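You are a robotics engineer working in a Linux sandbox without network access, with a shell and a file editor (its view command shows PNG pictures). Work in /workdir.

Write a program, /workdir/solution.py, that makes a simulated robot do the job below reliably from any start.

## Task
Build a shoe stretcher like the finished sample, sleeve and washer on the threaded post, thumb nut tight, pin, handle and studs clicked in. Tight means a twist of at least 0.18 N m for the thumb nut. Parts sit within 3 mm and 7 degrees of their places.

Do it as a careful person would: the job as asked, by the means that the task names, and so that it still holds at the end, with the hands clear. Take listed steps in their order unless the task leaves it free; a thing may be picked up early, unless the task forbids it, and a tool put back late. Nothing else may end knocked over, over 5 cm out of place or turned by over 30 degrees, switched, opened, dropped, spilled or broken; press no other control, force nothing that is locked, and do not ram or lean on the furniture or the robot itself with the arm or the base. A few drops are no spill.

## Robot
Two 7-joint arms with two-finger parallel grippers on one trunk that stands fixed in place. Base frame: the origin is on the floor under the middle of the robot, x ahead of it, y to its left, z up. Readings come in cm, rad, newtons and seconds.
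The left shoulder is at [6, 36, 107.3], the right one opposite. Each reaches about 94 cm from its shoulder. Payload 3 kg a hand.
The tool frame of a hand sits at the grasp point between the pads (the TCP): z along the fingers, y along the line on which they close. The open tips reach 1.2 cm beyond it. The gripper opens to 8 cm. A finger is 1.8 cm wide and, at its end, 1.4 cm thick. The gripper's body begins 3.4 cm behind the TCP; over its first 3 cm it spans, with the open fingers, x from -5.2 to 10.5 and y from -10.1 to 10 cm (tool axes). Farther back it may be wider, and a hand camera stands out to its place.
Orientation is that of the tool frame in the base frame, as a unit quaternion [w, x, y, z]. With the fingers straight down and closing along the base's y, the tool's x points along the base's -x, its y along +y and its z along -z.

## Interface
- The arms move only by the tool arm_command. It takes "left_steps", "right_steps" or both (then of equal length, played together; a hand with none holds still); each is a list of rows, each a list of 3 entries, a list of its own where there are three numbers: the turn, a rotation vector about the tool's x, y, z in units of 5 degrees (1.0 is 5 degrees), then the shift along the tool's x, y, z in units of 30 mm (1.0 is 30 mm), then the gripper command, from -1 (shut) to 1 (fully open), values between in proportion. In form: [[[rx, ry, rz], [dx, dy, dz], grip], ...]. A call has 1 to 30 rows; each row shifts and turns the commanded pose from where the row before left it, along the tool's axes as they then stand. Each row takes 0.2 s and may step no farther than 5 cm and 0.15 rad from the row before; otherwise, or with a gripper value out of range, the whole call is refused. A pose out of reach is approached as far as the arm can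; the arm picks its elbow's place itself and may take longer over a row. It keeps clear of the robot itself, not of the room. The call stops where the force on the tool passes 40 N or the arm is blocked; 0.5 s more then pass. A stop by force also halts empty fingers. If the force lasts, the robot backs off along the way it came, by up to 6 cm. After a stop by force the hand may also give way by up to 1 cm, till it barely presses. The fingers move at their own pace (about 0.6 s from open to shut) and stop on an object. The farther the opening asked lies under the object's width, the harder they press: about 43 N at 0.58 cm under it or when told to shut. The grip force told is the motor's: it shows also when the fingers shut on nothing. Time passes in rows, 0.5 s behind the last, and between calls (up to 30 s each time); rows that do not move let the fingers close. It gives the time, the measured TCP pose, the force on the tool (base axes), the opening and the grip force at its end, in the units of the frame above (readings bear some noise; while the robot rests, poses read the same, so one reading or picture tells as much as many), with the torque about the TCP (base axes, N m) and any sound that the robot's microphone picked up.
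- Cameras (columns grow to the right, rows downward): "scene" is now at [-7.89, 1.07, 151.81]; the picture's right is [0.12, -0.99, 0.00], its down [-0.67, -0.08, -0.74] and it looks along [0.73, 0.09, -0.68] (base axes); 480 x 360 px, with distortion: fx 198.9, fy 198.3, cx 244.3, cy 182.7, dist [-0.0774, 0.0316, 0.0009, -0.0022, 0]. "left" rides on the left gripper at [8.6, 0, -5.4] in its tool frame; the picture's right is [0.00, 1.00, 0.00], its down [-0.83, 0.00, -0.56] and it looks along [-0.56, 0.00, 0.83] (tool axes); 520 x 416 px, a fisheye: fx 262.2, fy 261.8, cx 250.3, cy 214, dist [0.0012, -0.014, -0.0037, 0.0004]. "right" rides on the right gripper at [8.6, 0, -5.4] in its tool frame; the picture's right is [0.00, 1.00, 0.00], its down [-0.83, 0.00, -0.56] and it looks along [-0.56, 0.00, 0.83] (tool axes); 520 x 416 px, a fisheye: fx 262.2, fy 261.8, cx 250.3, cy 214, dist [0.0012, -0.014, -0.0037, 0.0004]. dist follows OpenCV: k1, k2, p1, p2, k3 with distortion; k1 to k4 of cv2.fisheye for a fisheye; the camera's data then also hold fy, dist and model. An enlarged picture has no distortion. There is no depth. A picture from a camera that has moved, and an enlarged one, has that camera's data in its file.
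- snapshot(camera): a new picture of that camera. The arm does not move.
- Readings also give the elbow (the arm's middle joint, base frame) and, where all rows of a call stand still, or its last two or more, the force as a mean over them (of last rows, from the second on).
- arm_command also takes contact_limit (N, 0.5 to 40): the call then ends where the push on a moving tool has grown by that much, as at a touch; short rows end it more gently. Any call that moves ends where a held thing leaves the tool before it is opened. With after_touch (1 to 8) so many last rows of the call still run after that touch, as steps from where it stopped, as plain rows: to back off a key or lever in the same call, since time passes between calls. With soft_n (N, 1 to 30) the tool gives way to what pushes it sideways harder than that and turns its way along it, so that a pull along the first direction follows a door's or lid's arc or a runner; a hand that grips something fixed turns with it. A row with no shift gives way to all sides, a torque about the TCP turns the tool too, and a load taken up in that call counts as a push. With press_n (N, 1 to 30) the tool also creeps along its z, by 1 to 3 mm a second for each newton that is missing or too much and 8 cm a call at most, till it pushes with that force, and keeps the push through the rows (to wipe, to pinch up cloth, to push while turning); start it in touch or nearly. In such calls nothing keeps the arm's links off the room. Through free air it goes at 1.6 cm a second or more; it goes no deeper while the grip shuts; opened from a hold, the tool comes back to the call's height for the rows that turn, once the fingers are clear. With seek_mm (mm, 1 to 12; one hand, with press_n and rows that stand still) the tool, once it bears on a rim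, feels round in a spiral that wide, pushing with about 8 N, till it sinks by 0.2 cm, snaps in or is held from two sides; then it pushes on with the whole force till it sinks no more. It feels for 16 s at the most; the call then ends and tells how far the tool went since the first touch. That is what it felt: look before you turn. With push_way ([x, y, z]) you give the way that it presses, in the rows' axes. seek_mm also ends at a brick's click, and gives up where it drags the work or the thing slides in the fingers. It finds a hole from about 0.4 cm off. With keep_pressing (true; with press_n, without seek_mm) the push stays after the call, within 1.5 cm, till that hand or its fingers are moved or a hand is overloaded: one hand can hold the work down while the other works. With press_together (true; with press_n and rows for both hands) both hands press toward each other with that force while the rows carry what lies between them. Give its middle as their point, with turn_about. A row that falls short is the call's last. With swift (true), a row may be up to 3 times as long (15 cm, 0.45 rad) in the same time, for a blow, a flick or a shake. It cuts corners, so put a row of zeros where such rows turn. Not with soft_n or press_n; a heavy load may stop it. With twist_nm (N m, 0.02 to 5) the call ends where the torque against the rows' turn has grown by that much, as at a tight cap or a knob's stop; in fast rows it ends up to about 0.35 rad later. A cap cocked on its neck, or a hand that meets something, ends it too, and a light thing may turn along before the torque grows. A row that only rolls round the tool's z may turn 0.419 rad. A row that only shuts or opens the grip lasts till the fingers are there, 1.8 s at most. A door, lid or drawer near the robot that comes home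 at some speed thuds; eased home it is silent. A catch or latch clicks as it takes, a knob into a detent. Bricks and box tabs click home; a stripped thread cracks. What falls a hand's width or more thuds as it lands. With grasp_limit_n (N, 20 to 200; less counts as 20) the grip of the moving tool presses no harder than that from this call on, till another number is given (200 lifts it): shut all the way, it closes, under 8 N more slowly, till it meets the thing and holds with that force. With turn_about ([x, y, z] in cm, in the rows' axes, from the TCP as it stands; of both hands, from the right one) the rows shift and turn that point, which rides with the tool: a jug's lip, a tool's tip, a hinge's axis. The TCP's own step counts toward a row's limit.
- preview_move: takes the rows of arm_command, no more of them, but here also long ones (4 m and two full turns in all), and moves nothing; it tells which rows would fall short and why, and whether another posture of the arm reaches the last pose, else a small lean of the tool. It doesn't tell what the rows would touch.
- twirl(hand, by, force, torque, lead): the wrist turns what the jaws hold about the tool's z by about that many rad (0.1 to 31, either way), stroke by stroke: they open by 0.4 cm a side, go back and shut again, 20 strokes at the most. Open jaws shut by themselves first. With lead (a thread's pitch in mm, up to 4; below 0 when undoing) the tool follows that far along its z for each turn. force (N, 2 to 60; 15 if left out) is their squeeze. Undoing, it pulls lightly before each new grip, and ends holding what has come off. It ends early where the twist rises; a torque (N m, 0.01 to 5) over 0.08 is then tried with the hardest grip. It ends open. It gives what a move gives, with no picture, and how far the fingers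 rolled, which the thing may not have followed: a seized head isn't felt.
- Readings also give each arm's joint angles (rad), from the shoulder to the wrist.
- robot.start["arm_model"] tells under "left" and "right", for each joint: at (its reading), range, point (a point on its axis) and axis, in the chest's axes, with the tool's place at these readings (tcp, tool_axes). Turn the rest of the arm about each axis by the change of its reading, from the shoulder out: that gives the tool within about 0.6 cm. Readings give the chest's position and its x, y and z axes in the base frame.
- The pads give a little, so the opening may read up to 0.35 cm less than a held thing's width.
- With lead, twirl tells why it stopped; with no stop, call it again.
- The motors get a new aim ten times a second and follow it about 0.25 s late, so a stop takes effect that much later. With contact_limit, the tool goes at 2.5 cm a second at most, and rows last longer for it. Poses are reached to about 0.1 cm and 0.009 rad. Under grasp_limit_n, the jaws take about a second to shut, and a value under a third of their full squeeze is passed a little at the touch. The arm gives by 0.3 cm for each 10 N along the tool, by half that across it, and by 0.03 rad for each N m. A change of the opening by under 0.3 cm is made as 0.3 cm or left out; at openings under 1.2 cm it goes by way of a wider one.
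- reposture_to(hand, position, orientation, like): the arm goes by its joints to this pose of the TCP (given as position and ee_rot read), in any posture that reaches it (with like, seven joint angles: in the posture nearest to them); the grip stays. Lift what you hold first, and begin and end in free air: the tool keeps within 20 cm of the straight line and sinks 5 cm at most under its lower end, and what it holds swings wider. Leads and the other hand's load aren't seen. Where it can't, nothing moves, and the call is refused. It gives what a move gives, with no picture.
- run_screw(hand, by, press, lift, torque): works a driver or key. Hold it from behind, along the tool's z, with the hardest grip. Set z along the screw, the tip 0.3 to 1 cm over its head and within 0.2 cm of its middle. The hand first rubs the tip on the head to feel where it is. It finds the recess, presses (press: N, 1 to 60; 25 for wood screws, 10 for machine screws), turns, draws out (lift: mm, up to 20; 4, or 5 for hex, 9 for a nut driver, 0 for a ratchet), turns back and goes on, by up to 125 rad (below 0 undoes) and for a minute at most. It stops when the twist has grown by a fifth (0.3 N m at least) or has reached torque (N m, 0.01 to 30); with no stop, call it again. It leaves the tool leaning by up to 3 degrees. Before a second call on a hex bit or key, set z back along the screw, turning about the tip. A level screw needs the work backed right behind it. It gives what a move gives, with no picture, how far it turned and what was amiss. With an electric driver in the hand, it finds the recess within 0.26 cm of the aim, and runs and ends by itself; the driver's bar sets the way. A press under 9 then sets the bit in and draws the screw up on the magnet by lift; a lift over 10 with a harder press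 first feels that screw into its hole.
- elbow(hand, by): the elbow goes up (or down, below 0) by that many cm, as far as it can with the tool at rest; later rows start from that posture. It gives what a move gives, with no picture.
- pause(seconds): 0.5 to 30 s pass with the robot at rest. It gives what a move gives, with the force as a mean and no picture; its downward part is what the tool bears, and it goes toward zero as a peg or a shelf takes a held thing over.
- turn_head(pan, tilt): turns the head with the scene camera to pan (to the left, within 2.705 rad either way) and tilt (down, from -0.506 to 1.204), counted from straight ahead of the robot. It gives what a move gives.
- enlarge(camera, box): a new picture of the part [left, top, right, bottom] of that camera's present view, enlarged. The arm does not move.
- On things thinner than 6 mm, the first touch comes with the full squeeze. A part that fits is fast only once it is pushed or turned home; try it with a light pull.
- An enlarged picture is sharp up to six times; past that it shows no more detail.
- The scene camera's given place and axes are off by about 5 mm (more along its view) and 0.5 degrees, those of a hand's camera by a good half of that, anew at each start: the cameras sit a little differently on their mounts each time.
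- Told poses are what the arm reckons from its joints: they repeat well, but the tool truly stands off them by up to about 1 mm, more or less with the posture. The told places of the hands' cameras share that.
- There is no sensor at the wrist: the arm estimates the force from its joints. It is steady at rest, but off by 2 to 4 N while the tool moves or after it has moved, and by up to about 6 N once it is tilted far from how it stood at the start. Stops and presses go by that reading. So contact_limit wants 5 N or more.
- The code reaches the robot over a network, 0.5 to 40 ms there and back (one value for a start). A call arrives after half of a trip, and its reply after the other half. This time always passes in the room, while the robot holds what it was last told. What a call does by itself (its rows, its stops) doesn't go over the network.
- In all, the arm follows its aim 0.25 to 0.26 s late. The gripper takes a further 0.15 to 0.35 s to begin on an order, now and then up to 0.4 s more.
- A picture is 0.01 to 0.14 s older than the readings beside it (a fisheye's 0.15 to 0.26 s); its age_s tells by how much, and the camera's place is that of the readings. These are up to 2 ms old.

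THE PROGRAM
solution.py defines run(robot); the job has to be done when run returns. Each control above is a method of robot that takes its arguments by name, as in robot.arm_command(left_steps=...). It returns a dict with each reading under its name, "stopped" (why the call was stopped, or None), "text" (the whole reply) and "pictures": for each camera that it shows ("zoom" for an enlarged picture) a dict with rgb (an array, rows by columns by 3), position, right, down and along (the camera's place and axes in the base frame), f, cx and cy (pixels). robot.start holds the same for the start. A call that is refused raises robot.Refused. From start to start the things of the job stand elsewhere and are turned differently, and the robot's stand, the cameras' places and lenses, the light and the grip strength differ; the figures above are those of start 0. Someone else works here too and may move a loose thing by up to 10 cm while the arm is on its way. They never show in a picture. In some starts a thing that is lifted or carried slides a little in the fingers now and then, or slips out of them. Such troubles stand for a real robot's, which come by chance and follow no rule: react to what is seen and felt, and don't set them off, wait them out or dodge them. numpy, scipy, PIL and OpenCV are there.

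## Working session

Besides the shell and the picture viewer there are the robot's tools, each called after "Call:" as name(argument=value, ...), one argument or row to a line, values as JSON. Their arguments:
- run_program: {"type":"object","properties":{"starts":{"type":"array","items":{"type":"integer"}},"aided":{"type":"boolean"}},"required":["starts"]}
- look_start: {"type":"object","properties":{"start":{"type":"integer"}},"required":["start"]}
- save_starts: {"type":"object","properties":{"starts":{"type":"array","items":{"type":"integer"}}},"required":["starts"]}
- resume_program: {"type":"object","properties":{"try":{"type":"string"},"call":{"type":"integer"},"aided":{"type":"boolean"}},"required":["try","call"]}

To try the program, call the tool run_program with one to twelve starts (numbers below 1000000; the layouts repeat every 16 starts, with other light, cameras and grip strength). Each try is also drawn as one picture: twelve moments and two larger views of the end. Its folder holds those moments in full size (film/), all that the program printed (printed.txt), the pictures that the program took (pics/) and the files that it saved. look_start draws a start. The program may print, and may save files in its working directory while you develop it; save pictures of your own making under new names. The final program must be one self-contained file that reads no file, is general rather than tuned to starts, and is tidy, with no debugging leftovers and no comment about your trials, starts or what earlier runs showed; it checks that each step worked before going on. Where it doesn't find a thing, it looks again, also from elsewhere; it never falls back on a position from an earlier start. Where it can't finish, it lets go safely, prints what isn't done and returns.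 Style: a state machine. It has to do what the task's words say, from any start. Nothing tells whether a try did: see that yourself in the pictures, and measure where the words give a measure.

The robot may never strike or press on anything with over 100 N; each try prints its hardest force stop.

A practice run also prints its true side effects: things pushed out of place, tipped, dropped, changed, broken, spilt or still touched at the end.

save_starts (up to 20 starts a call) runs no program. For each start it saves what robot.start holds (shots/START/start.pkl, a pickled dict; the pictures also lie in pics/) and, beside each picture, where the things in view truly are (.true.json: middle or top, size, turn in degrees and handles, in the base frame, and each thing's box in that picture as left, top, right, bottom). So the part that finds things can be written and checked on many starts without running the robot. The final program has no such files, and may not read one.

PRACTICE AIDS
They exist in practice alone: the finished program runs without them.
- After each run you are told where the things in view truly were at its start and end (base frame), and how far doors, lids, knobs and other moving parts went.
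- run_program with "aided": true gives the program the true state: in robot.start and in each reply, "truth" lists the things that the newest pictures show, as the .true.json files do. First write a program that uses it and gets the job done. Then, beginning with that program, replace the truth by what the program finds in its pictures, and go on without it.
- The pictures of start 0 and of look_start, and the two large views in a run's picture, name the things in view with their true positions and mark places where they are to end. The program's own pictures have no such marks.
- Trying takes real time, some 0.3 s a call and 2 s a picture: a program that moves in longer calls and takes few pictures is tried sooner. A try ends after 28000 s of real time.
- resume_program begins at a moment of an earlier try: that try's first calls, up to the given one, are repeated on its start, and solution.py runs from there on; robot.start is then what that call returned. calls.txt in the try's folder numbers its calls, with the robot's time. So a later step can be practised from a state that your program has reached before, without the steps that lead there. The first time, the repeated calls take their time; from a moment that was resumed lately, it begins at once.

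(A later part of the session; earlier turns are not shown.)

```bash
cd /workdir && cat src/80_job.py
```

```text
# ---------------------------------------------------------------- the job

ATTEMPTS = 12                 # moves and searches allowed for one part
SURVEY_SHIFTS = ((0, 0, 0), (-5, -9, -3), (-2, 8, 3), (-9, 0, 2))
# Where to try next, along the tool's x and y, when a part lands on a rim.
NUDGES = [(0, 0)] + [(side * x, side * y) for x, y in (
    (0.13, 0), (0.06, 0.11), (-0.06, 0.11), (0.28, 0), (0, 0.25), (0.2, 0.17), (-0.2, 0.17)) for side in (1, -1)]
TIGHT_TWIST, LEAST_TWIST = 0.35, 0.24
PITCH_MM, SEATED = 1.0, 0.16


def twist_told(stop):
    """The twist at which a twirl ended, from the reason that it gives."""
    if slipped := re.search(r"at about ([\d.]+) N m", stop or ""):
        return float(slipped[1])
    return TIGHT_TWIST if "rose to the torque" in (stop or "") else 0.0


class Job:
    """The state machine. Each state is a method that returns the next one."""

    def __init__(self, robot):
        readings = dict(robot.start)
        self.arms = [Arm(robot, side, readings) for side in ("left", "right")]
        self.bench = Bench()
        self.planner = Planner(self.bench, self.arms)
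        self.todo, self.attempts = list(PARTS), 0
        self.shifts = itertools.cycle(SURVEY_SHIFTS)
        self.move = None       # the move under way
        self.frame = None      # the frame's pose as the working hand last saw it
        self.seat = None       # where in the frame's axes the held part is to go
        self.helper = None     # the arm that holds the rail
        self.nut_tight = False

    def run(self):
        state = self.begin
        while state:
            note("==", state.__name__)  #DEV
            try:
                state = state()
            except Setback as setback:
                print(f"{state.__name__}: {setback}")
                note("SETBACK", setback)  #DEV
                self.attempts += 1
                state = self.recover if self.attempts < ATTEMPTS else self.finish

    # ---- states

    def begin(self):
        for arm in self.arms:
            arm.calibrate()
        return self.find_sample

    def find_sample(self):
        """Looks from high up for the sample, which tells where the work lies."""
        self.work_with(self.arms[0])
        for y, x in itertools.product((18, 32, 4), (60, 46, 72)):
            self.arm.travel(pose((x, y, TABLE + 32)) @ DOWN, [])
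            if Search(self.bench, [self.arm]).find("sample", 0.72):
                return self.survey
        raise Setback("the sample is not to be seen")

    def survey(self):
        """Looks over the table with both hands, each time from other places."""
        bench, shift = self.bench, next(self.shifts)
        for arm in sorted(self.arms, key=lambda arm: arm is not self.arm):
            x, y, z = bench.lying["sample"][:3, 3] + (-14, -1.5 if arm.side == "left" else -45.5, 24)
            arm.opening = WIDEST
            arm.travel(pose(np.add((min(x, 76), y, z), shift)) @ DOWN, bench.bodies())
            if not arm.calibrated:
                arm.calibrate()
        first = bench.extent is None and self.attempts < 2
        needed = KINDS if first else ("frame", self.todo[0], self.move and self.move.name)
        if missing := Search(bench, self.arms).renew(needed):
            raise Setback("not found: " + ", ".join(missing))
        if bench.extent is None:
            bench.measure_extent()
            self.planner.choose_site()
        return self.choose

    def choose(self):
        self.attempts += 1
        if not self.todo or self.attempts > ATTEMPTS:
            return self.finish
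        part = self.todo[0]
        note("BENCH", (dict(self.bench.lying), dict(self.bench.fitted), self.bench.extent, self.planner.site))  #DEV
        if part not in self.bench.lying and part not in self.bench.fitted:
            return self.survey
        move = self.planner.next_move(part)
        if move is None:
            raise Setback(f"there is no way to put the {part} on")
        self.move = move
        note("plan", move.name, move.arm.side, "grasp", next((i for i, g in enumerate(self.kind.grasps) if g is move.grasp), -1), "cost 0", "to", move.goal and move.goal[0][:3, 3])  #DEV
        self.work_with(move.arm)
        return self.fetch

    def fetch(self):
        """Looks closely at a thing and takes hold of it."""
        name, arm, grasp, expected, goal = self.move
        bench, points = self.bench, apply(expected, KINDS[name].shape.points[::3])
        arm.opening = grasp.width and self.free_opening(expected @ grasp.tool, grasp.width)
        hover = arm.lifted(expected @ grasp.tool, points[:, 2].max() + 0.8)
        pictures = self.observe(hover, self.frame_points(expected, 5.0) if name in bench.fitted else points)
        if name in bench.fitted:
            self.seat = nearest(pose(self.kind.seat) @ self.kind.alike, inverse(bench.lying["frame"]) @ expected)
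            self.locate_frame(pictures, points.mean(0))
        seen = self.locate(name, expected, pictures)
        distance, angle = apart(seen @ grasp.tool, expected @ grasp.tool)
        if distance > 0.8 or angle > 0.3:
            return self.choose
        self.move = self.move._replace(origin=seen)
        if not grasp.width:
            return self.drag
        if name == "nut" and name in bench.fitted:
            return self.steady
        self.take(seen)
        if name in bench.fitted:
            return self.insert if self.kind.way[2] else self.slide
        return self.present if goal is None else self.set_down

    def drag(self):
        """Slides a part that cannot be gripped to a freer place, under the shut fingertips."""
        name, arm, grasp, origin, (goal, _) = self.move
        arm.settle(raised(origin @ grasp.tool, 0.6), 0.08)
        arm.feel(raised(origin @ grasp.tool, -0.4))
        arm.bear_down(7, arm.pose, arm.pose, pose((goal - origin)[:3, 3] * (1, 1, 0)) @ arm.pose, step=0.35)
        arm.move(arm.lifted(arm.pose, CLEAR), step=1.2)
        self.bench.lying[name] = goal
        return self.survey

    def set_down(self):
        let_go, resting = self.move.goal
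        self.put(let_go)
        self.bench.lying[self.move.name] = resting
        if self.move.name == "frame":
            self.planner.site = None
        self.locate(self.move.name, resting, [self.arm.zoom(apply(resting, self.kind.shape.corners))])
        return self.choose

    def present(self):
        """Brings the held part to the frame and looks closely at both."""
        kind, arm = self.kind, self.arm
        self.frame = self.bench.lying["frame"]
        self.seat = self.planner.narrowly(self.planner.seat_for, self.move.name, arm)
        if self.seat is None:
            raise Setback(f"the {self.move.name} cannot be put on as it is held")
        entrance = self.frame @ kind.before_seat(kind.entry / 2)
        hover = arm.lifted(self.tool_at(kind.entry + 1.0), TABLE + 0.4)
        self.locate_frame(self.observe(hover, self.frame_points(entrance, 4.5)), entrance[:3, 3])
        self.look_in_hand(0.03)
        if arm.gap < arm.hold.gap - 0.2:
            raise Setback(f"the {self.move.name} is sliding out of the fingers")
        return self.insert if kind.way[2] else self.slide

    def insert(self):
        """Lowers the held part onto its pegs or into its hole."""
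        kind, arm = self.kind, self.arm
        self.bench.fit(self.move.name, self.seat)
        for nudge in NUDGES:
            aside = pose(nudge @ np.array([np.cross(Z, arm.pose[:3, 1]), arm.pose[:3, 1]]))
            arm.settle(aside @ self.tool_at(min(self.way_left, kind.entry + 0.25)))
            depth = self.free_depth()
            note("  aligned", (inverse(self.frame @ self.seat) @ arm.pose @ arm.hold.pose)[:3, 3], "depth %.2f" % depth)  #DEV
            touched = arm.feel(aside @ self.tool_at(depth - 0.05))
            note("  down", (inverse(self.frame @ self.seat) @ arm.pose @ arm.hold.pose)[:3, 3], arm.force)  #DEV
            if kind.fastening == "click" and self.way_left < 0 and not touched:
                arm.feel(raised(arm.pose, -0.4))
                arm.let_up()
            if self.way_left < -0.33:
                self.bench.unfit(self.move.name, self.move.origin)
                raise Setback(f"the {self.move.name} has missed its hole")
            engaged = self.way_left < kind.loose + 0.1
            if engaged and can_press(kind, arm.pose, self.seat):
                return self.press
            if touched:
                arm.let_up()
            if engaged:
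                return self.release
            arm.move(raised(arm.pose, 0.35), step=0.3)
            self.look_in_hand(0.03)
        raise Setback(f"the {self.move.name} does not go on")

    def slide(self):
        """Pushes the held part along the rail up to the stop, just above the table."""
        arm = self.arm
        self.bench.fit(self.move.name, self.seat)
        arm.settle(raised(self.tool_at(min(self.way_left, self.kind.entry + 0.4)), 0.05))
        for lift in (0.05, 0.15, -0.02):
            arm.feel(raised(self.tool_at(-0.25), lift), step=0.35)
            note("  slid", (inverse(self.frame @ self.seat) @ arm.pose @ arm.hold.pose)[:3, 3], arm.force)  #DEV
            if self.way_left < 0.05:
                return self.release
        raise Setback(f"the {self.move.name} does not slide home")

    def press(self):
        """Presses the held part in till it clicks. A pin that does not click first
        takes the heel along to its stop, where the holes meet."""
        arm = self.arm
        for force in (16, 25):
            arm.bear_down(force, *[arm.pose] * 8)
            note("  pressed", force, "%.2f" % self.way_left, self.arm.force)  #DEV
            arm.let_up()
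            if self.fastened:
                return self.release
            if self.move.name == "pin" and force < 20 and self.way_left > 0.3:
                arm.feel(pose(0.3 * self.frame[:3, 1]) @ arm.pose)
        return self.push

    def push(self):
        """Pushes a part in with shut fingertips, where it slid in the grip."""
        arm = self.arm
        self.let_go()
        arm.grip(0)
        tip = (0.85 * np.clip(-8 * arm.pose[2, 0], -1, 1), 0, 1.2)
        top = apply(self.frame @ self.seat, Z * (self.kind.shape.high[2] - 0.1))
        target = pose(top - apply(arm.pose, tip)) @ arm.pose
        arm.settle(raised(target, min(arm.pose[2, 3] - target[2, 3], 1.5)))
        arm.feel(target)
        arm.bear_down(29, *[arm.pose] * 10)
        arm.let_up()
        arm.move(arm.lifted(arm.pose, CLEAR))
        return self.check

    def steady(self):
        """The other hand takes hold of the rail's end, so that the frame cannot turn."""
        bench, site = self.bench, self.bench.lying["frame"]
        helper = self.helper = self.planner.nut_arms(site)[1]
        grasp = RAIL_HOLDS[self.planner.rail_costs(site, bench.bodies("frame")).argmin()]
        helper.opening = grasp.width + ROOMY
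        helper.travel(raised(site @ grasp.tool, 2.2), bench.bodies() + [(TURNING_ROOM, site)])
        picture = helper.zoom(self.frame_points(helper.pose, 8.0))
        fit = Fit([(picture, assembly("nut"), picture.hand + bench.bodies("frame"))], site,
                  helper.pose[:3, 3], freedom((0.3, 0.3, 0.03), (0.1, 0.1, 1.5)))
        note("  rail sup %.2f seen %.2f" % (fit.support, fit.seen), (fit.pose @ grasp.tool - site @ grasp.tool)[:3, 3])  #DEV
        show("rail", fit.sights, fit.pose)  #DEV
        tool = (fit.pose if fit.support > 0.5 else site) @ grasp.tool
        helper.settle(raised(tool, 1.4), 0.08)
        helper.settle(tool, 0.08)
        helper.grip(0)
        if abs(helper.gap - grasp.width) > 0.4:
            raise Setback("the fingers did not close on the rail")
        return self.tighten

    def tighten(self):
        """Starts the nut on its thread, runs it down, and turns it till it has held the twist three times."""
        arm, start = self.arm, self.arm.pose
        self.grip_nut(start)
        arm.bear_down(8, *[arm.pose] * 3)
        arm.bear_down(8, arm.pose @ turn(Z * np.pi / 2), twist_nm=TIGHT_TWIST)
        arm.let_up()
        self.grip_nut_anew(start)
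        heights, held = [self.way_left], 0
        while held < 3:
            if len(heights) > 14 or (len(heights) > 3 and heights[-1] > max(heights[-3] - 0.1, SEATED)):
                raise Setback("the nut does not get tight")
            turns, squeeze = (1, 45) if heights[-1] < SEATED / 2 else (2, 20)
            arm.hold = None
            stop = arm.call("twirl", hand=arm.side, by=2 * np.pi * turns, lead=PITCH_MM,
                            force=squeeze, torque=TIGHT_TWIST)
            self.grip_nut_anew(start)
            heights.append(self.way_left)
            held += heights[-1] < SEATED and twist_told(stop) >= LEAST_TWIST
            note("  twist %.2f nut left %.2f" % (twist_told(stop), self.way_left), "frame", self.frame[:3, 3], "%.1f" % np.degrees(yaw_of(self.frame)), "tcp", arm.pose[:3, 3])  #DEV
        self.nut_tight = True
        return self.release

    def release(self):
        self.let_go()
        self.free_helper()
        return self.check if self.fastened else self.choose

    def check(self):
        """Sees whether the part sits where it belongs."""
        name, kind = self.move.name, self.kind
        expected = self.frame @ self.seat
        pictures = [self.arm.zoom(self.frame_points(expected @ pose(kind.shape.middle), 6.0))]
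        self.locate_frame(pictures, expected[:3, 3])
        expected = self.frame @ self.seat
        seen = self.locate(name, expected, pictures, kind.leeway(
            expected, 0.04 + 0.2 * np.abs(kind.way), (0.7, 0.7, 12 if name == "nut" else 2), self.frame))
        left = kind.way_left(inverse(self.frame) @ seen)
        askew = apart(seen, expected)[1] if kind.turns < 12 else angle_between(seen[:3, 2], Z)
        note("CHECK", name, "left %.2f askew %.1f" % (left, np.degrees(askew)), self.fastened)  #DEV
        if left < 0.2 and askew < np.radians(5.5) and self.fastened:
            self.bench.fit(name, self.seat)
            self.todo.remove(name)
            self.attempts = 0
            for arm in self.arms:
                arm.heard = ""
        return self.choose

    def recover(self):
        if self.move:
            self.planner.failed.append(self.move)
        self.free_hand()
        return self.survey if "sample" in self.bench.lying else self.find_sample

    def finish(self):
        with contextlib.suppress(Setback):
            self.free_hand()
        for arm in sorted(self.arms, key=lambda arm: arm is not self.arm):
            with contextlib.suppress(Setback):
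                arm.travel(arm.parking, self.bench.bodies())
        print("Not done: " + ", ".join(self.todo) if self.todo else "The shoe stretcher is built.")

    # ---- the move under way

    @property
    def kind(self):
        return KINDS[self.move.name]

    @property
    def way_left(self):
        return self.kind.way_left(inverse(self.frame) @ self.arm.pose @ self.arm.hold.pose)

    @property
    def fastened(self):
        if self.kind.fastening == "click":
            return any(word in arm.heard for arm in self.arms for word in ("snap", "click"))
        return self.kind.fastening is None or self.nut_tight

    def tool_at(self, distance):
        """The tool's pose that has the held part at a distance before its seat."""
        return (self.frame @ pose(np.multiply(self.kind.way, distance)) @ self.seat
                @ inverse(self.arm.hold.pose))

    def free_depth(self):
        """How near to its seat the hand can bring the held part."""
        depths, bodies = np.linspace(0, self.kind.loose, 7), self.bench.bodies(self.move.name)
        tools = np.array([self.tool_at(depth - 0.2) for depth in depths])
        blocked = clashes(spread(tools, HAND_POINTS), bodies, 0.3)
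        blocked |= fingers_clash(tools, np.full(7, self.arm.gap + TIGHT), bodies, stroke=TIGHT - 0.2)
        return depths[min(blocked.sum(), 6)]

    def free_opening(self, tool, width):
        """The widest useful opening for which the fingers have room."""
        openings = width + np.array([TIGHT, 0.7, 1.0, ROOMY])
        blocked = fingers_clash(np.array([raised(tool, 0.15)] * 4), openings + 0.3,
                                self.bench.bodies(self.move.name))
        return min(openings[max(3 - blocked.sum(), 0)], WIDEST)

    # ---- looking

    def frame_points(self, place, reach):
        """Points on the frame and its parts near a place."""
        points = np.vstack([apply(T, shape.points[::3])
                            for shape, T in placed(self.frame, self.bench.group("frame"))])
        return points[np.linalg.norm(points[:, :2] - place[:2, 3], axis=1) < reach]

    def vantage(self, hover, points):
        """A pose near another from which the camera sees the points well, at a new angle.
        What the hand holds stays over the table."""
        arm, middle = self.arm, points.mean(0)
        tools = np.array([pose(shift) @ arm.lifted(hover, CLEAR)
                          for shift in lathe([(3, 0), (6, 0), (9, 0)], sides=8)])
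        tools = tools[np.isfinite(strain(arm, tools))
                      & ~clashes(spread(tools, HAND_POINTS), self.bench.bodies(), 2.0)
                      & ~clashes(spread(tools, arm.tip_points()), self.bench.bodies(), 0.5)]

        def worth(T):
            picture = arm.aim(arm.lens, T)
            sight = picture.camera[:3, 3] - middle
            parallax = angle_between(sight, (hover @ arm.mount)[:3, 3] - middle)
            risk = self.bench.brink(apply(T @ arm.hold.pose, self.kind.shape.middle), 7.0) if arm.hold else 0
            return shown(picture, points[::3], []) ** 2 * (min(parallax, 0.7) + unit(sight)[2]) - 0.15 * risk

        return max(tools, key=worth, default=arm.lifted(hover, CLEAR))

    def observe(self, hover, points):
        """Goes to a pose by way of a second view, with a picture of the points from each."""
        pictures = []
        for T in (self.vantage(hover, points), hover):
            self.arm.travel(T, self.bench.bodies(self.move.name if self.arm.hold else None))
            pictures.append(self.arm.zoom(points))
        return pictures

    def locate(self, name, expected, pictures, usual=None):
        """Finds a thing near where it is expected, and notes it on the bench."""
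        bench, kind = self.bench, KINDS[name]
        sights = [(picture, bench.group(name), picture.hand + bench.bodies(name)) for picture in pictures]
        if usual is None:
            usual = (kind.leeway(expected, 0.2, 3) if name in bench.fitted
                     else kind.resting_leeway(expected, 0.3, 0.1))
        fit = best_fit(sights, expected, apply(expected, kind.shape.middle), usual,
                       kind.leeway(expected, 0.6, min(7, 30 / kind.shape.radius)))
        for twin in [fit.pose @ T for T in kind.twins if name in bench.lying]:
            if apply(twin, kind.shape.corners)[:, 2].min() > TABLE - 0.8:
                other = Fit(sights, twin, fit.pivot, usual)
                if other.evidence > fit.evidence + 15:
                    note("    twin", other.evidence, fit.evidence)  #DEV
                    fit, expected = other, twin
        seen = kind.squared(fit.pose)
        note("  see", name, "sup %.2f seen %.2f" % (fit.support, fit.seen), fit.pose[:3, 3], "moved", (fit.pose - expected)[:3, 3], np.degrees(rotvec(fit.pose @ inverse(expected))).round(1))  #DEV
        show("see_" + name, sights, fit.pose)  #DEV
        if fit.support < 0.52:
            bench.unfit(name, expected)
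            raise Setback(f"the {name} is not where it was expected")
        if name in bench.lying:
            bench.record(name, seen, expected)
            bench.bed(name)
        elif kind.on_its_way(inverse(self.frame) @ seen):
            bench.fit(name, inverse(self.frame) @ seen)
        else:
            bench.unfit(name, seen)
            raise Setback(f"the {name} lies beside its place")
        return seen

    def locate_frame(self, pictures, pivot):
        """Finds the frame, with the parts that are done, near where it last was."""
        bench, kind, expected = self.bench, KINDS["frame"], self.bench.lying["frame"]
        others = bench.bodies("frame", self.move.name)
        if self.move.name in bench.fitted:
            others.append((self.kind.shape, bench.place_of(self.move.name)))
        sights = [(picture, assembly(self.todo[0]), picture.hand + picture.load + others)
                  for picture in pictures]
        guess = expected if len(pictures) > 1 else self.frame
        rise = 0.1 if len(pictures) > 1 else 0.01
        fit = best_fit(sights, guess, pivot, kind.leeway(guess, (0.25, 0.25, rise), (0.15, 0.15, 1.5)),
                       kind.leeway(guess, (0.9, 0.9, rise), (0.15, 0.15, 7)))
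        note("  frame sup %.2f seen %.2f" % (fit.support, fit.seen), fit.pose[:3, 3], "moved", (fit.pose - guess)[:3, 3], np.degrees(rotvec(fit.pose @ inverse(guess))).round(1))  #DEV
        show("frame", sights, fit.pose)  #DEV
        if fit.support < 0.56:
            raise Setback("the frame is not where it was")
        self.frame = fit.pose
        bench.lying["frame"] = flat(*fit.pose[:2, 3], TABLE, yaw_of(fit.pose))

    def look_in_hand(self, doubt):
        """Sees how the held thing sits in the fingers, unless something hides it; it may have slid."""
        arm, kind, hold = self.arm, self.kind, self.arm.hold
        picture = arm.zoom(apply(arm.pose @ hold.pose, kind.shape.corners), margin=16)
        tool, guess, others = picture.tool, picture.tool @ hold.pose, self.bench.bodies(self.move.name)
        if hidden(apply(guess, kind.shape.points[::5]), picture.camera[:3, 3], others).mean() > 0.6:
            return
        sights = [(picture, hold.group, picture.hand + others)]
        fit = best_fit(sights, guess, apply(tool, Z * PAD_MIDDLE),
                       kind.leeway(guess, (doubt, doubt, 0.03), 20 * doubt, tool),
                       kind.leeway(guess, (0.35, 0.08, 0.35), (2, 8, 3), tool))
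        note("  in hand sup %.2f seen %.2f" % (fit.support, fit.seen), "moved", (inverse(tool) @ fit.pose - hold.pose)[:3, 3], np.degrees(rotvec(inverse(tool) @ fit.pose @ inverse(hold.pose))).round(1), "gap", arm.gap)  #DEV
        show("hand", sights, fit.pose)  #DEV
        if fit.support < 0.42:
            raise Setback(f"the {self.move.name} does not sit in the fingers as it should")
        hold.pose = inverse(tool) @ fit.pose

    # ---- handling

    def work_with(self, arm):
        """Gets the other arm out of the way."""
        for other in self.arms:
            if other is not arm and apart(other.pose, other.parking)[0] > 3:
                other.travel(other.parking, self.bench.bodies())
        self.arm = arm

    def take(self, place):
        """Comes down on a thing and grips it. A part that is only laid aside may sit as it will."""
        arm, grasp = self.arm, self.move.grasp
        tool = place @ grasp.tool
        arm.settle(raised(tool, arm.pose[2, 3] - tool[2, 3]), 0.08)
        arm.feel(raised(tool, -0.15 * grasp.shallow), step=0.15 if grasp.shallow else 0.3)
        if arm.pose[2, 3] > tool[2, 3] + 0.3:
            raise Setback(f"the fingers met something above the {self.move.name}")
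        if grasp.shallow:
            arm.let_up()
        roughly = self.move.goal is not None and self.move.name in PARTS
        self.close_on(place, grasp.width if roughly else 0.55)
        if not roughly:
            self.look_in_hand(0.08)

    def close_on(self, place, give=0.55):
        """Shuts the fingers, which centre the thing and square it between them."""
        arm, grasp = self.arm, self.move.grasp
        arm.grip(0)
        if not -give < arm.gap - grasp.width < 0.4 or arm.gap < 0.15:
            raise Setback(f"the fingers did not close on the {self.move.name}")
        off = inverse(arm.pose) @ place @ grasp.tool
        note("  closed, off", off[:3, 3], "gap", arm.gap, "of", grasp.width, arm.readings[arm.side + "_finger_force"])  #DEV
        arm.hold = Hold(self.bench.group(self.move.name), pose(off[:3, 3] * (1, 0, 1))
                        @ turn(rotvec(off) * Y) @ inverse(grasp.tool), arm.gap)

    def put(self, place):
        """Sets the held thing down gently and lets go."""
        arm = self.arm
        above = max(TABLE + 3.0 - apply(place, self.kind.shape.corners)[:, 2].min(), 1.0)
        arm.travel(raised(place, above) @ inverse(arm.hold.pose), self.bench.bodies(self.move.name))
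        with contextlib.suppress(Setback):
            self.look_in_hand(0.08)
        if not arm.hold:
            raise Setback("the part left the fingers")
        tool = place @ inverse(arm.hold.pose)
        arm.settle(raised(tool, above - 0.4))
        arm.feel(raised(tool, 0.1 if self.move.grasp.shallow else -0.05), step=0.2)
        self.let_go()

    def let_go(self):
        """Opens the fingers as far as there is room and draws the hand up."""
        arm = self.arm
        arm.hold = None
        arm.grip(self.free_opening(arm.pose, arm.gap + 0.08))
        arm.move(arm.lifted(arm.pose, CLEAR), step=1.2)

    def free_helper(self):
        helper, self.helper = self.helper, None
        if helper:
            helper.grip(RAIL_HOLDS[0].width + ROOMY)
            helper.travel(helper.parking, self.bench.bodies())

    def free_hand(self):
        """Empties the working hand safely and raises it."""
        arm = self.arm
        self.free_helper()
        if arm.hold:
            name, origin = self.move.name, self.move.origin
            engaged = name in self.bench.fitted and self.way_left < self.kind.entry - 0.3
            if not engaged and apart(arm.pose @ arm.hold.pose, origin)[0] > 0.5:
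                self.bench.unfit(name, origin)
                self.put(origin)
        if arm.opening == 0:
            self.let_go()
        arm.move(arm.lifted(arm.pose, CLEAR), step=1.2)

    # ---- the nut

    def grip_nut(self, start):
        """Sees how far down the nut is, and grips it by the two flats that suit the start pose."""
        arm, grasp = self.arm, self.move.grasp
        pictures = [arm.zoom(self.frame_points(self.frame, 3.5))]
        self.locate_frame(pictures, self.frame[:3, 3])
        seen = self.locate("nut", self.frame @ self.bench.fitted["nut"], pictures,
                           freedom((0.03, 0.03, 0.2), (0.5, 0.5, 10)))
        level = flat(*seen[:2, 3], max(seen[2, 3], self.frame[2, 3] + self.kind.seat[2]), yaw_of(seen))
        place = nearest(level @ self.kind.alike, start @ inverse(grasp.tool))
        arm.settle(place @ grasp.tool, 0.06)
        self.close_on(place)

    def grip_nut_anew(self, start):
        """Opens, rolls the hand back to the start pose and grips the nut again."""
        arm, grasp = self.arm, self.move.grasp
        arm.hold = None
        arm.grip(grasp.width + ROOMY)
        felt = inverse(self.frame) @ arm.pose @ inverse(grasp.tool)
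        self.bench.fit("nut", flat(0, 0, felt[2, 3], yaw_of(felt)))
        arm.move(pose(arm.pose[:3, 3] + Z * 0.3, start[:3, :3]))
        self.grip_nut(start)


def run(robot):
    Job(robot).run()
```

```bash
cd /workdir && cat src/60_planner.py
```

```text
# ---------------------------------------------------------------- planning

# One thing taken and put: to a pose on the table, or with no goal to its seat.
Move = namedtuple("Move", "name arm grasp origin goal")

ROOMY, TIGHT = 1.4, 0.45   # how much wider than a thing the fingers may open
EXTRA_MOVE = 6.0
RELAYS = 3                 # how often a part may have to be laid down to right it
NARROW = -0.12             # the margin for the fingers where nothing goes with the usual room
DRIFT = pose(1.2 * X)      # how the frame may get pushed away in the course of the work


def strain(arm, tools):
    """How hard it is for an arm to reach each of the poses; endless where it cannot."""
    postures, ease = arm.chain.solve(tools)
    wrists = tools[:, :3, 3] - 21 * tools[:, :3, 2]
    other_hand = arm.parking[:2, 3] * (1, -1)
    room = np.minimum(np.linalg.norm(tools[:, :2, 3] - other_hand, axis=1),
                      np.linalg.norm(wrists[:, :2] - other_hand, axis=1))
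    cost = 8 * np.maximum(0.3 - ease, 0) + 0.1 * np.abs(postures[:, 6] + 0.4)
    cost += 0.03 * np.maximum(65 - room, 0)
    return np.where((ease > 0.04) & (room > 28), cost, np.inf)


def hand_costs(kind, holds, places, bodies, margin=0.0):
    """The tool's pose for each grasp on a thing at each of the places, and how awkward
    it is among the bodies; endless where there is no room."""
    tools = places @ np.array([hold.tool for hold in holds])[:, None]
    widths = np.outer([hold.width for hold in holds], np.ones(len(places)))
    free = (np.abs(tools[..., 2, 1]) < 0.3) & (tools[..., 2, 2] < -0.2)
    free &= [[not touches(apply(hold.tool, HAND_POINTS), [(kind.shape, SAME)], 0.3).any()] for hold in holds]
    free[free] = ~fingers_clash(tools[free], widths[free] + TIGHT, bodies, margin, stroke=TIGHT)
    free[free] = ~clashes(spread(tools[free], HAND_POINTS), bodies, 0.7 + 3 * margin)
    camera_height = tools[..., 2, :3] @ unit(CAMERA_MOUNT[:3, 3])
    costs = np.arccos(np.clip(-tools[..., 2, 2], -1, 1)) + 4 * np.maximum(0.5 - camera_height, 0)
    costs[free] += fingers_clash(tools[free], widths[free] + ROOMY, bodies, room=0.2, stroke=ROOMY)
    return tools, np.where(free, costs, np.inf)


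@functools.lru_cache(maxsize=None)
def landing_grasps(kind):
    """For each landing on a bare table, the grasps that can leave a part so and those that can take it."""
    return [[np.isfinite(hand_costs(kind, kind.grasps, raised(T, TABLE) @ kind.alike, [])[1]).any(1)
             for T in landing] for landing in kind.landings]


def relayed(kind, puts, times=1):
    """The costs of putting a part on, by arm and grasp, if it may be laid down on its way."""
    for _ in range(times):
        puts = np.min([puts] + [np.where(leaves, puts[:, takes].min(initial=np.inf) + EXTRA_MOVE, puts)
                                for leaves, takes in landing_grasps(kind)], 0)
    return puts


def can_press(kind, tools, seats):
    """Whether a part that is held so at these seats can be clicked in with the same grip."""
    true = np.abs(wrap(np.arctan2(seats[..., 1, 0], seats[..., 0, 0]), 2 * np.pi / kind.turns)) < 0.01
    return true & (tools[..., 2, 2] < -0.68) & (kind.fastening == "click")


def turning_costs(kind, costs):
    """From the costs at all the seats, those of turning a part from each to the nearest true one."""
    step = costs.shape[2] // kind.turns
    spans = [sorted((k, round(k / step) * step)) for k in range(costs.shape[2])]
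    return np.stack([costs.take(range(first, last + 1), 2, mode="wrap").max(2) for first, last in spans], 2)


def dead_ends(kind, costs):
    """An endless cost for the seats from which no grasp can turn a part true."""
    least = turning_costs(kind, costs).min((0, 1)).reshape(kind.turns, -1).min(0)
    return np.tile(np.where(np.isinf(least), np.inf, 0), kind.turns)


def track(name, site):
    """Points on a thing all along the last of its way to its place."""
    kind = KINDS[name]
    poses = [SAME] if name == "frame" else [
        kind.before_seat(distance) for distance in np.linspace(0, kind.entry + 1.0, 4)]
    return spread(site @ np.array(poses), kind.shape.points[::4]).reshape(-1, 3)


class Planner:
    """Chooses arms, grasps and places. Costs are arrays over arm, grasp and place."""

    def __init__(self, bench, arms):
        self.bench, self.arms = bench, arms
        self.site = None     # where the frame is still to be moved
        self.refused = []    # sites at which the work got stuck
        self.failed = []     # moves that went wrong
        self.margin = 0.0

    def narrowly(self, plan, *arguments):
        """Makes a plan, if need be with less room round the hand."""
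        result = plan(*arguments)
        if result is None:
            self.margin = NARROW
            result = plan(*arguments)
            self.margin = 0.0
        return result

    def costs(self, arms, kind, holds, places, bodies):
        """What it costs each arm to have its hand in each grasp on a thing at each of the places."""
        tools, costs = hand_costs(kind, holds, places, bodies, self.margin)
        result, free = np.array([costs] * len(arms)), np.isfinite(costs)
        if free.any():
            result[:, free] += [strain(arm, tools[free]) for arm in arms]
        return result

    def pick_costs(self, name, bodies=None, kind=None):
        kind, place = kind or KINDS[name], self.bench.place_of(name)
        bodies = bodies or self.bench.bodies(name) + placed(place, self.bench.group(name)[1:])
        costs = self.costs(self.arms, kind, kind.grasps, place @ kind.alike, bodies)
        tools = place @ kind.alike @ np.array([hold.tool for hold in kind.grasps])[:, None]
        for move in self.failed:
            costs += 1.5 * (np.abs(tools - move.origin @ move.grasp.tool).max((2, 3)) < 0.4)
        idle = [apart(arm.pose, arm.parking)[0] < 3 for arm in self.arms]
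        return costs + np.add.outer(0.4 * np.array(idle), [hold.cost for hold in kind.grasps])[..., None]

    def seat_costs(self, name, site, others, arms=None, holds=None):
        """The poses in the frame's axes in which a part may be put on, and their costs."""
        kind, arms, holds = KINDS[name], arms or self.arms, holds or KINDS[name].grasps
        turns = ALL_AROUND if kind.fastening and kind.turns < 12 else kind.alike
        bodies = others + placed(site, assembly(name))

        def costs_at(distance):
            return self.costs(arms, kind, holds, site @ kind.before_seat(distance) @ turns, bodies)

        costs = costs_at(0.0)
        seats = pose(kind.seat) @ turns
        if touches(track(name, site), others, 0.4 + 3 * self.margin).any():
            costs += np.inf
        elif kind.way[2]:
            costs = np.minimum(costs, costs_at(kind.loose) + 0.5)
        else:
            costs = np.max([costs, *map(costs_at, np.linspace(0, kind.entry + 1.0, 4)[1:])], 0)
        if kind.fastening == "click":
            costs += 3.0 * ~can_press(kind, seats @ np.array([hold.tool for hold in holds])[:, None], seats)
        return seats, costs

    def nut_arms(self, site):
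        """The arm on the toe's side, which turns the nut, and the one that holds the rail."""
        return self.arms if site[1, 1] > 0 else self.arms[::-1]

    def rail_costs(self, site, others):
        return self.costs(self.nut_arms(site)[1:], KINDS["frame"], RAIL_HOLDS, site[None],
                          others + [(TURNING_ROOM, site)]).ravel()

    def tightening_cost(self, site, others):
        nut = PARTS["nut"]
        turning = self.costs(self.nut_arms(site)[:1], nut, nut.grasps[:1],
                             site @ pose(nut.seat) @ AROUND[6:], others)
        return turning.max() + self.rail_costs(site, others).min()

    def tightening(self):
        """The move that takes the nut on its post, with the hand's camera over the toe."""
        nut, site = PARTS["nut"], self.bench.lying["frame"]
        if not np.isfinite(self.tightening_cost(site, self.bench.bodies("frame"))):
            return None
        origin = nearest(self.bench.place_of("nut") @ nut.alike, site @ AROUND[8])
        return Move("nut", self.nut_arms(site)[0], nut.grasps[0], origin, None)

    def seat_for(self, name, arm):
        """The best of the poses in which the part that an arm holds may be put on."""
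        hold = Grasp(inverse(arm.hold.pose), arm.gap, 0.0, False)
        scene = name, self.bench.lying["frame"], self.bench.bodies(name, "frame")
        seats, costs = self.seat_costs(*scene, [arm], [hold])
        if len(seats) > KINDS[name].turns:
            costs += dead_ends(KINDS[name], self.seat_costs(*scene)[1])
        return seats[costs.argmin()] if np.isfinite(costs.min()) else None

    def goal_costs(self, name, site, others):
        if name == "frame":
            return self.costs(self.arms, KINDS[name], KINDS[name].grasps, site[None], others)
        costs = self.seat_costs(name, site, others)[1]
        return costs + dead_ends(KINDS[name], costs)

    def in_the_way(self, name, site):
        """The loose parts that lie where a thing has to go."""
        points, later = track(name, site), list(KINDS)[list(KINDS).index(name) + 1:]
        return [other for other in later if other in self.bench.lying
                and touches(points, [(KINDS[other].shape, self.bench.lying[other])], 0.8).any()]

    def spots(self, step):
        """Points all over the known part of the table."""
        (x0, y0), (x1, y1) = self.bench.extent
        return apply(self.bench.lying["sample"], box(np.arange(x0, x1, step), np.arange(y0, y1, 2), [0]))

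    def on_table(self, clouds):
        local = apply(inverse(self.bench.lying["sample"]), clouds)[..., :2]
        return in_box(local, *self.bench.extent).all(-1)

    def overreach(self, points):
        """How far the points lie beyond the easy reach of both arms."""
        return sum(np.maximum(np.linalg.norm((points - arm.chain.shoulder)[..., :2], axis=-1) - 74, 0)
                   for arm in self.arms)

    def other_sites(self, count):
        """Promising poses for the frame, with room for the whole stretcher."""
        bench, here = self.bench, self.bench.lying["frame"]
        yaws = yaw_of(bench.lying["sample"]) + np.radians([0, 8, -8, 180])
        sites = np.array([flat(*point, yaw) for point in self.spots(1.0) for yaw in yaws])
        sites = sites[self.on_table(spread(sites, box((-4, 4), (-19, 7), [0])))]
        zones = spread(sites, WORK_ZONE)
        free = ~clashes(zones, bench.bodies("frame", *PARTS), 0.6)
        sites, zones = sites[free], zones[free]
        rough = (0.5 * self.overreach(sites[:, :3, 3]) + 0.1 * self.overreach(zones.mean(1))
                 + 0.05 * np.linalg.norm((sites - here)[:, :3, 3], axis=1)
                 + 2.0 * np.linalg.norm((sites - here)[:, :3, 0], axis=1))
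        for name in PARTS.keys() & bench.lying.keys():
            rough += 2.0 * clashes(zones, [(PARTS[name].shape, bench.lying[name])], 0.6)
        for site in self.refused:
            rough += 20 * (np.linalg.norm((sites - site)[:, :3, 3], axis=1) < 3)
        sites = sites[np.argsort(rough)]
        return distinct(sites, np.hstack([sites[:, :2, 3] * (2, 1), 8 * sites[:, :2, 0]]), 5.0, count)

    def choose_site(self):
        """Leaves the frame where it is, unless the job is much easier with it elsewhere."""
        bench, here = self.bench, self.bench.lying["frame"]
        fixed = bench.bodies("frame", *PARTS)
        picks = {name: self.pick_costs(name).min(2) for name in ("frame", *PARTS) if name in bench.lying}

        def effort(site, enough):
            total, blockers = 0.0, set()
            if "heel" not in bench.fitted:
                total = min(self.tightening_cost(site, fixed), 300)
                total += 5 * EXTRA_MOVE * np.isinf(self.tightening_cost(DRIFT @ site, fixed))
            for name in list(picks)[site is here:]:
                pick, put = picks[name], self.goal_costs(name, site, fixed).min(2)
                if name in PARTS:
                    put += 2 * EXTRA_MOVE * np.isinf(self.goal_costs(name, DRIFT @ site, fixed).min(2))
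                if np.isinf(pick).all() and name != "frame":
                    moved = bench.bodies(name, "frame") + placed(site, bench.group("frame"))
                    pick = self.pick_costs(name, moved).min(2)
                relay = (pick + relayed(KINDS[name], put, RELAYS)).min() + 3 * EXTRA_MOVE * (not KINDS[name].spare)
                total += min((pick + put).min(), relay, put.min() + 60, 300)
                blockers.update(self.in_the_way(name, site))
                if total > enough:
                    break
            return total + EXTRA_MOVE * len(blockers)

        self.site, least = None, effort(here, np.inf)
        note("site here %.1f" % least)  #DEV
        if least > 2 * EXTRA_MOVE + 2.0 * len(picks):
            for site in self.other_sites(10):
                extra = 2 * EXTRA_MOVE + 2 * apart(here, site)[1]
                total = extra + effort(site, least - extra)
                note("site", site[:2, 3], round(np.degrees(yaw_of(site))), "%.1f" % total)  #DEV
                if total < least:
                    self.site, least = site, total

    def frame_goal(self):
        return self.bench.lying["frame"] if self.site is None else self.site

    def move_for(self, name, picks, puts, goal):
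        """The cheapest move, from the costs of picking and those of putting by arm and grasp."""
        total = picks + puts[..., None]
        arm, hold, alike = np.unravel_index(total.argmin(), total.shape)
        if not np.isfinite(total.min()):
            return None
        kind = KINDS[name]
        return Move(name, self.arms[arm], kind.grasps[hold],
                    self.bench.place_of(name) @ kind.alike[alike], goal)

    def regrip(self, name):
        """The move that takes a part where it sits on the frame, to turn it true and bring it home."""
        kind, bench = KINDS[name], self.bench
        seats, puts = self.seat_costs(name, bench.lying["frame"], bench.bodies("frame"))
        starts = [round(yaw_of(T) / (2 * np.pi) * len(seats)) for T in bench.fitted[name] @ kind.alike]
        costs = self.pick_costs(name) + turning_costs(kind, puts)[..., starts]
        return self.move_for(name, costs, np.zeros(puts.shape[:2]), None)

    def free_places(self, name, resting, bodies):
        """For a few handy spots on the table, the ways in which a resting part has room there."""
        kind, spots = KINDS[name], self.spots(2.0)
        turns = (AROUND[:12 // kind.turns if abs(resting[2, 2]) > 0.99 else 12]
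                 @ pose(-apply(resting, kind.shape.middle) * (1, 1, 0)))
        moves = np.array([pose(spot) @ turns for spot in spots])
        footprint = apply(resting, kind.shape.points) * (1, 1, 0) + Z * 1.1
        outlines = spread(moves.reshape(-1, 4, 4), distinct(footprint, footprint, 0.8, 60))
        free = (self.on_table(outlines) & ~clashes(outlines, bodies, 1.0)).reshape(moves.shape[:2])
        rank = (self.overreach(spots) + 0.3 * self.bench.brink(spots, 7.0) - 2 * free.mean(1)
                + 0.2 * np.linalg.norm(spots - self.bench.place_of(name)[:3, 3], axis=1)
                + 0.1 * np.linalg.norm(spots - self.frame_goal()[:3, 3], axis=1)
                + 2 * clashes(spots[:, None] + lathe([(2.2, 1.1), (3.5, 1.1)]), bodies, 0.8))
        order = np.argsort(np.where(free.any(1), rank, np.inf))[:free.any(1).sum()]
        return [moves[k][free[k]] for k in distinct(order, spots[order], 5.0, 8)]

    def aside(self, name, later, keep_clear=(), kind=None):
        """The move that lays a part down elsewhere, given what it costs to put it on later."""
        kind, others, picks = kind or KINDS[name], self.bench.bodies(name), self.pick_costs(name, kind=kind)
        later = later + [hold.cost for hold in kind.grasps]
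        bodies = [*others, *keep_clear, (WORK_ROOM, self.frame_goal())]

        def totals(places, known):
            """Adds to the known costs by arm and grasp those at the places."""
            useful = np.flatnonzero(np.isfinite(known).any(0))
            result = np.full((*known.shape, len(places), kind.turns), np.inf)
            result[:, useful] = self.costs(
                self.arms, kind, [kind.grasps[k] for k in useful],
                (places[:, None] @ kind.alike).reshape(-1, 4, 4), others).reshape(result[:, useful].shape)
            return result + known[..., None, None]

        least, best = np.inf, None
        for (let_go, resting), (leaves, takes) in zip(kind.landings, landing_grasps(kind)):
            if picks[:, leaves].min(initial=np.inf) + later[:, takes].min(initial=np.inf) >= least:
                continue
            for moves in self.free_places(name, resting, bodies):
                way = np.linalg.norm((moves - self.bench.place_of(name))[:, :3, 3], axis=1)
                onward = totals(moves @ resting, later).min((0, 1, 3)) + 0.04 * way
                total = totals(moves @ let_go, picks.min(2)) + onward[:, None]
                if total.min() < least:
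                    arm, hold, k, j = np.unravel_index(total.argmin(), total.shape)
                    least, best = total.min(), Move(
                        name, self.arms[arm], kind.grasps[hold],
                        self.bench.place_of(name) @ kind.alike[picks[arm, hold].argmin()],
                        tuple(moves[k] @ T @ kind.alike[j] for T in (let_go, resting)))
        return best

    def pluck(self, name, keep_clear=()):
        """The move that takes a part by whatever the fingers can reach, and lets it go in the open."""
        kind = KINDS[name]
        askew = grounded(kind.shape, pose((0, 0, 0), self.bench.lying[name][:3, :3]))
        holds = pinches(kind.shape, askew)
        best = self.pick_costs(name, kind=replace(kind, turns=1, grasps=holds)).min((0, 2)).argsort()[:12]
        later = np.hstack([self.later_costs(name), np.full((2, len(best)), np.inf)])
        return self.aside(name, later, keep_clear, replace(
            kind, rests=(), drops=((askew, kind.at_rest(askew)),), grasps=(*kind.grasps, *(holds[k] for k in best))))

    def drag(self, name):
        """The move that slides a part over the table, under the fingertips, to where it can be gripped."""
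        if self.bench.propped(name, "frame"):
            return None
        kind, place, others = KINDS[name], self.bench.lying[name], self.bench.bodies(name)
        points = apply(place, kind.shape.points[::2])
        x, y, top = points[points[:, 2] > points[:, 2].max() - 0.15].mean(0)
        presses = grasps(0.0, (x, y), top, range(0, 360, 15), (0, -28, 35), place)
        points[:, 2] = np.maximum(points[:, 2], TABLE) + 0.1
        shifts = np.array([pose(shift) for shift in lathe([(2, 0), (3.5, 0), (5.5, 0)], sides=16)])
        swept = np.hstack([points + share * shifts[:, None, :3, 3] for share in np.linspace(0.25, 1.1, 5)])
        shifts = shifts[~clashes(swept, others, -0.05) & self.on_table(spread(shifts, points))]
        ends = np.array([place, *(shifts @ place)])
        total = self.costs(self.arms, kind, presses, ends, others)
        total += total[..., :1] + 0.2 * np.linalg.norm((ends - place)[:, :3, 3], axis=1)
        later = self.later_costs(name)[..., None]
        total += [(self.costs(self.arms, kind, kind.grasps, T @ kind.alike, others) + later).min() for T in ends]
        arm, press, end = np.unravel_index(total.argmin(), total.shape)
        return Move(name, self.arms[arm], presses[press], place, (ends[end],) * 2) if end else None

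    def later_costs(self, name):
        """What it will cost in the end to put a part on, by arm and grasp."""
        later = self.goal_costs(name, self.frame_goal(), self.bench.bodies("frame", *PARTS)).min(2)
        return np.minimum(relayed(KINDS[name], later, RELAYS), (RELAYS + 2) * EXTRA_MOVE)

    def clear_away(self, name, keep_clear=()):
        """The move that gets a loose part out of the way."""
        return self.narrowly(self.aside, name, self.later_costs(name), keep_clear)

    def own_move(self, name):
        """The move that brings a thing where it belongs, or to where fewer moves can."""
        if name in self.bench.fitted:
            return self.tightening() if name == "nut" else self.regrip(name)
        site, picks = self.frame_goal(), self.pick_costs(name)
        puts = self.goal_costs(name, site, self.bench.bodies(name, "frame")).min(2)
        if name == "frame" or np.isfinite(picks.min(2) + puts).any():
            return self.move_for(name, picks, puts, (site, site) if name == "frame" else None)
        for _ in range(RELAYS):
            later, puts = puts, relayed(KINDS[name], puts)
            if np.isfinite(picks.min(2) + puts).any():
                return self.aside(name, later)
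        return None

    def make_room(self, name, plan):
        """The move that takes away a loose part which alone spoils a plan for a thing."""
        bench = self.bench
        ends = [bench.place_of(name), self.frame_goal() @ pose(KINDS[name].seat or (0, 0, 0))]
        gaps = {other: min(apart(T, bench.lying[other])[0] for T in ends) for other in PARTS
                if other != name and other in bench.lying and PARTS[other].spare}
        for other in sorted(gaps, key=gaps.get)[:4]:
            place = bench.lying.pop(other)
            helps = plan(name)
            bench.lying[other] = place
            if helps and (move := self.clear_away(other, [(HAND_ROOM, T) for T in ends])):
                return move
        return None

    def stranded(self, name):
        """Whether the growing stretcher will shut a loose part in."""
        bodies = self.bench.bodies("frame", *PARTS) + placed(self.frame_goal(), assembly(name))
        return not np.isfinite(self.pick_costs(name, bodies).min())

    def options(self, part):
        """Moves that may help to put a part on, the best first; None for those that fail."""
        bench, name = self.bench, part if self.site is None else "frame"
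        for other in PARTS:
            if other in bench.lying and PARTS[other].spare and self.stranded(other):
                yield self.clear_away(other)
        for other in self.in_the_way(name, self.frame_goal()):
            yield self.clear_away(other) or self.make_room(other, self.clear_away)
            yield self.pluck(other) or self.make_room(other, self.pluck) or self.drag(other)
            return
        yield self.own_move(name)
        stuck = name in PARTS and name in bench.lying and np.isinf(self.pick_costs(name)).all()
        yield stuck and bench.propped(name) and self.pluck(name)
        yield self.make_room(name, self.own_move)
        yield self.narrowly(self.own_move, name)
        yield self.make_room(name, functools.partial(self.narrowly, self.own_move))
        yield stuck and (self.pluck(name) or self.make_room(name, self.pluck) or self.drag(name))

    def next_move(self, part):
        """The move that best helps to put a part on, or None."""
        for _ in range(3):
            if move := next(filter(None, self.options(part)), None):
                return move
            self.refused.append(self.frame_goal())
            self.choose_site()
        if part in self.bench.lying:
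            itself = [(PARTS[part].shape, self.bench.lying[part])]
            return self.clear_away(part, itself) or self.pluck(part, itself)
        return None
```

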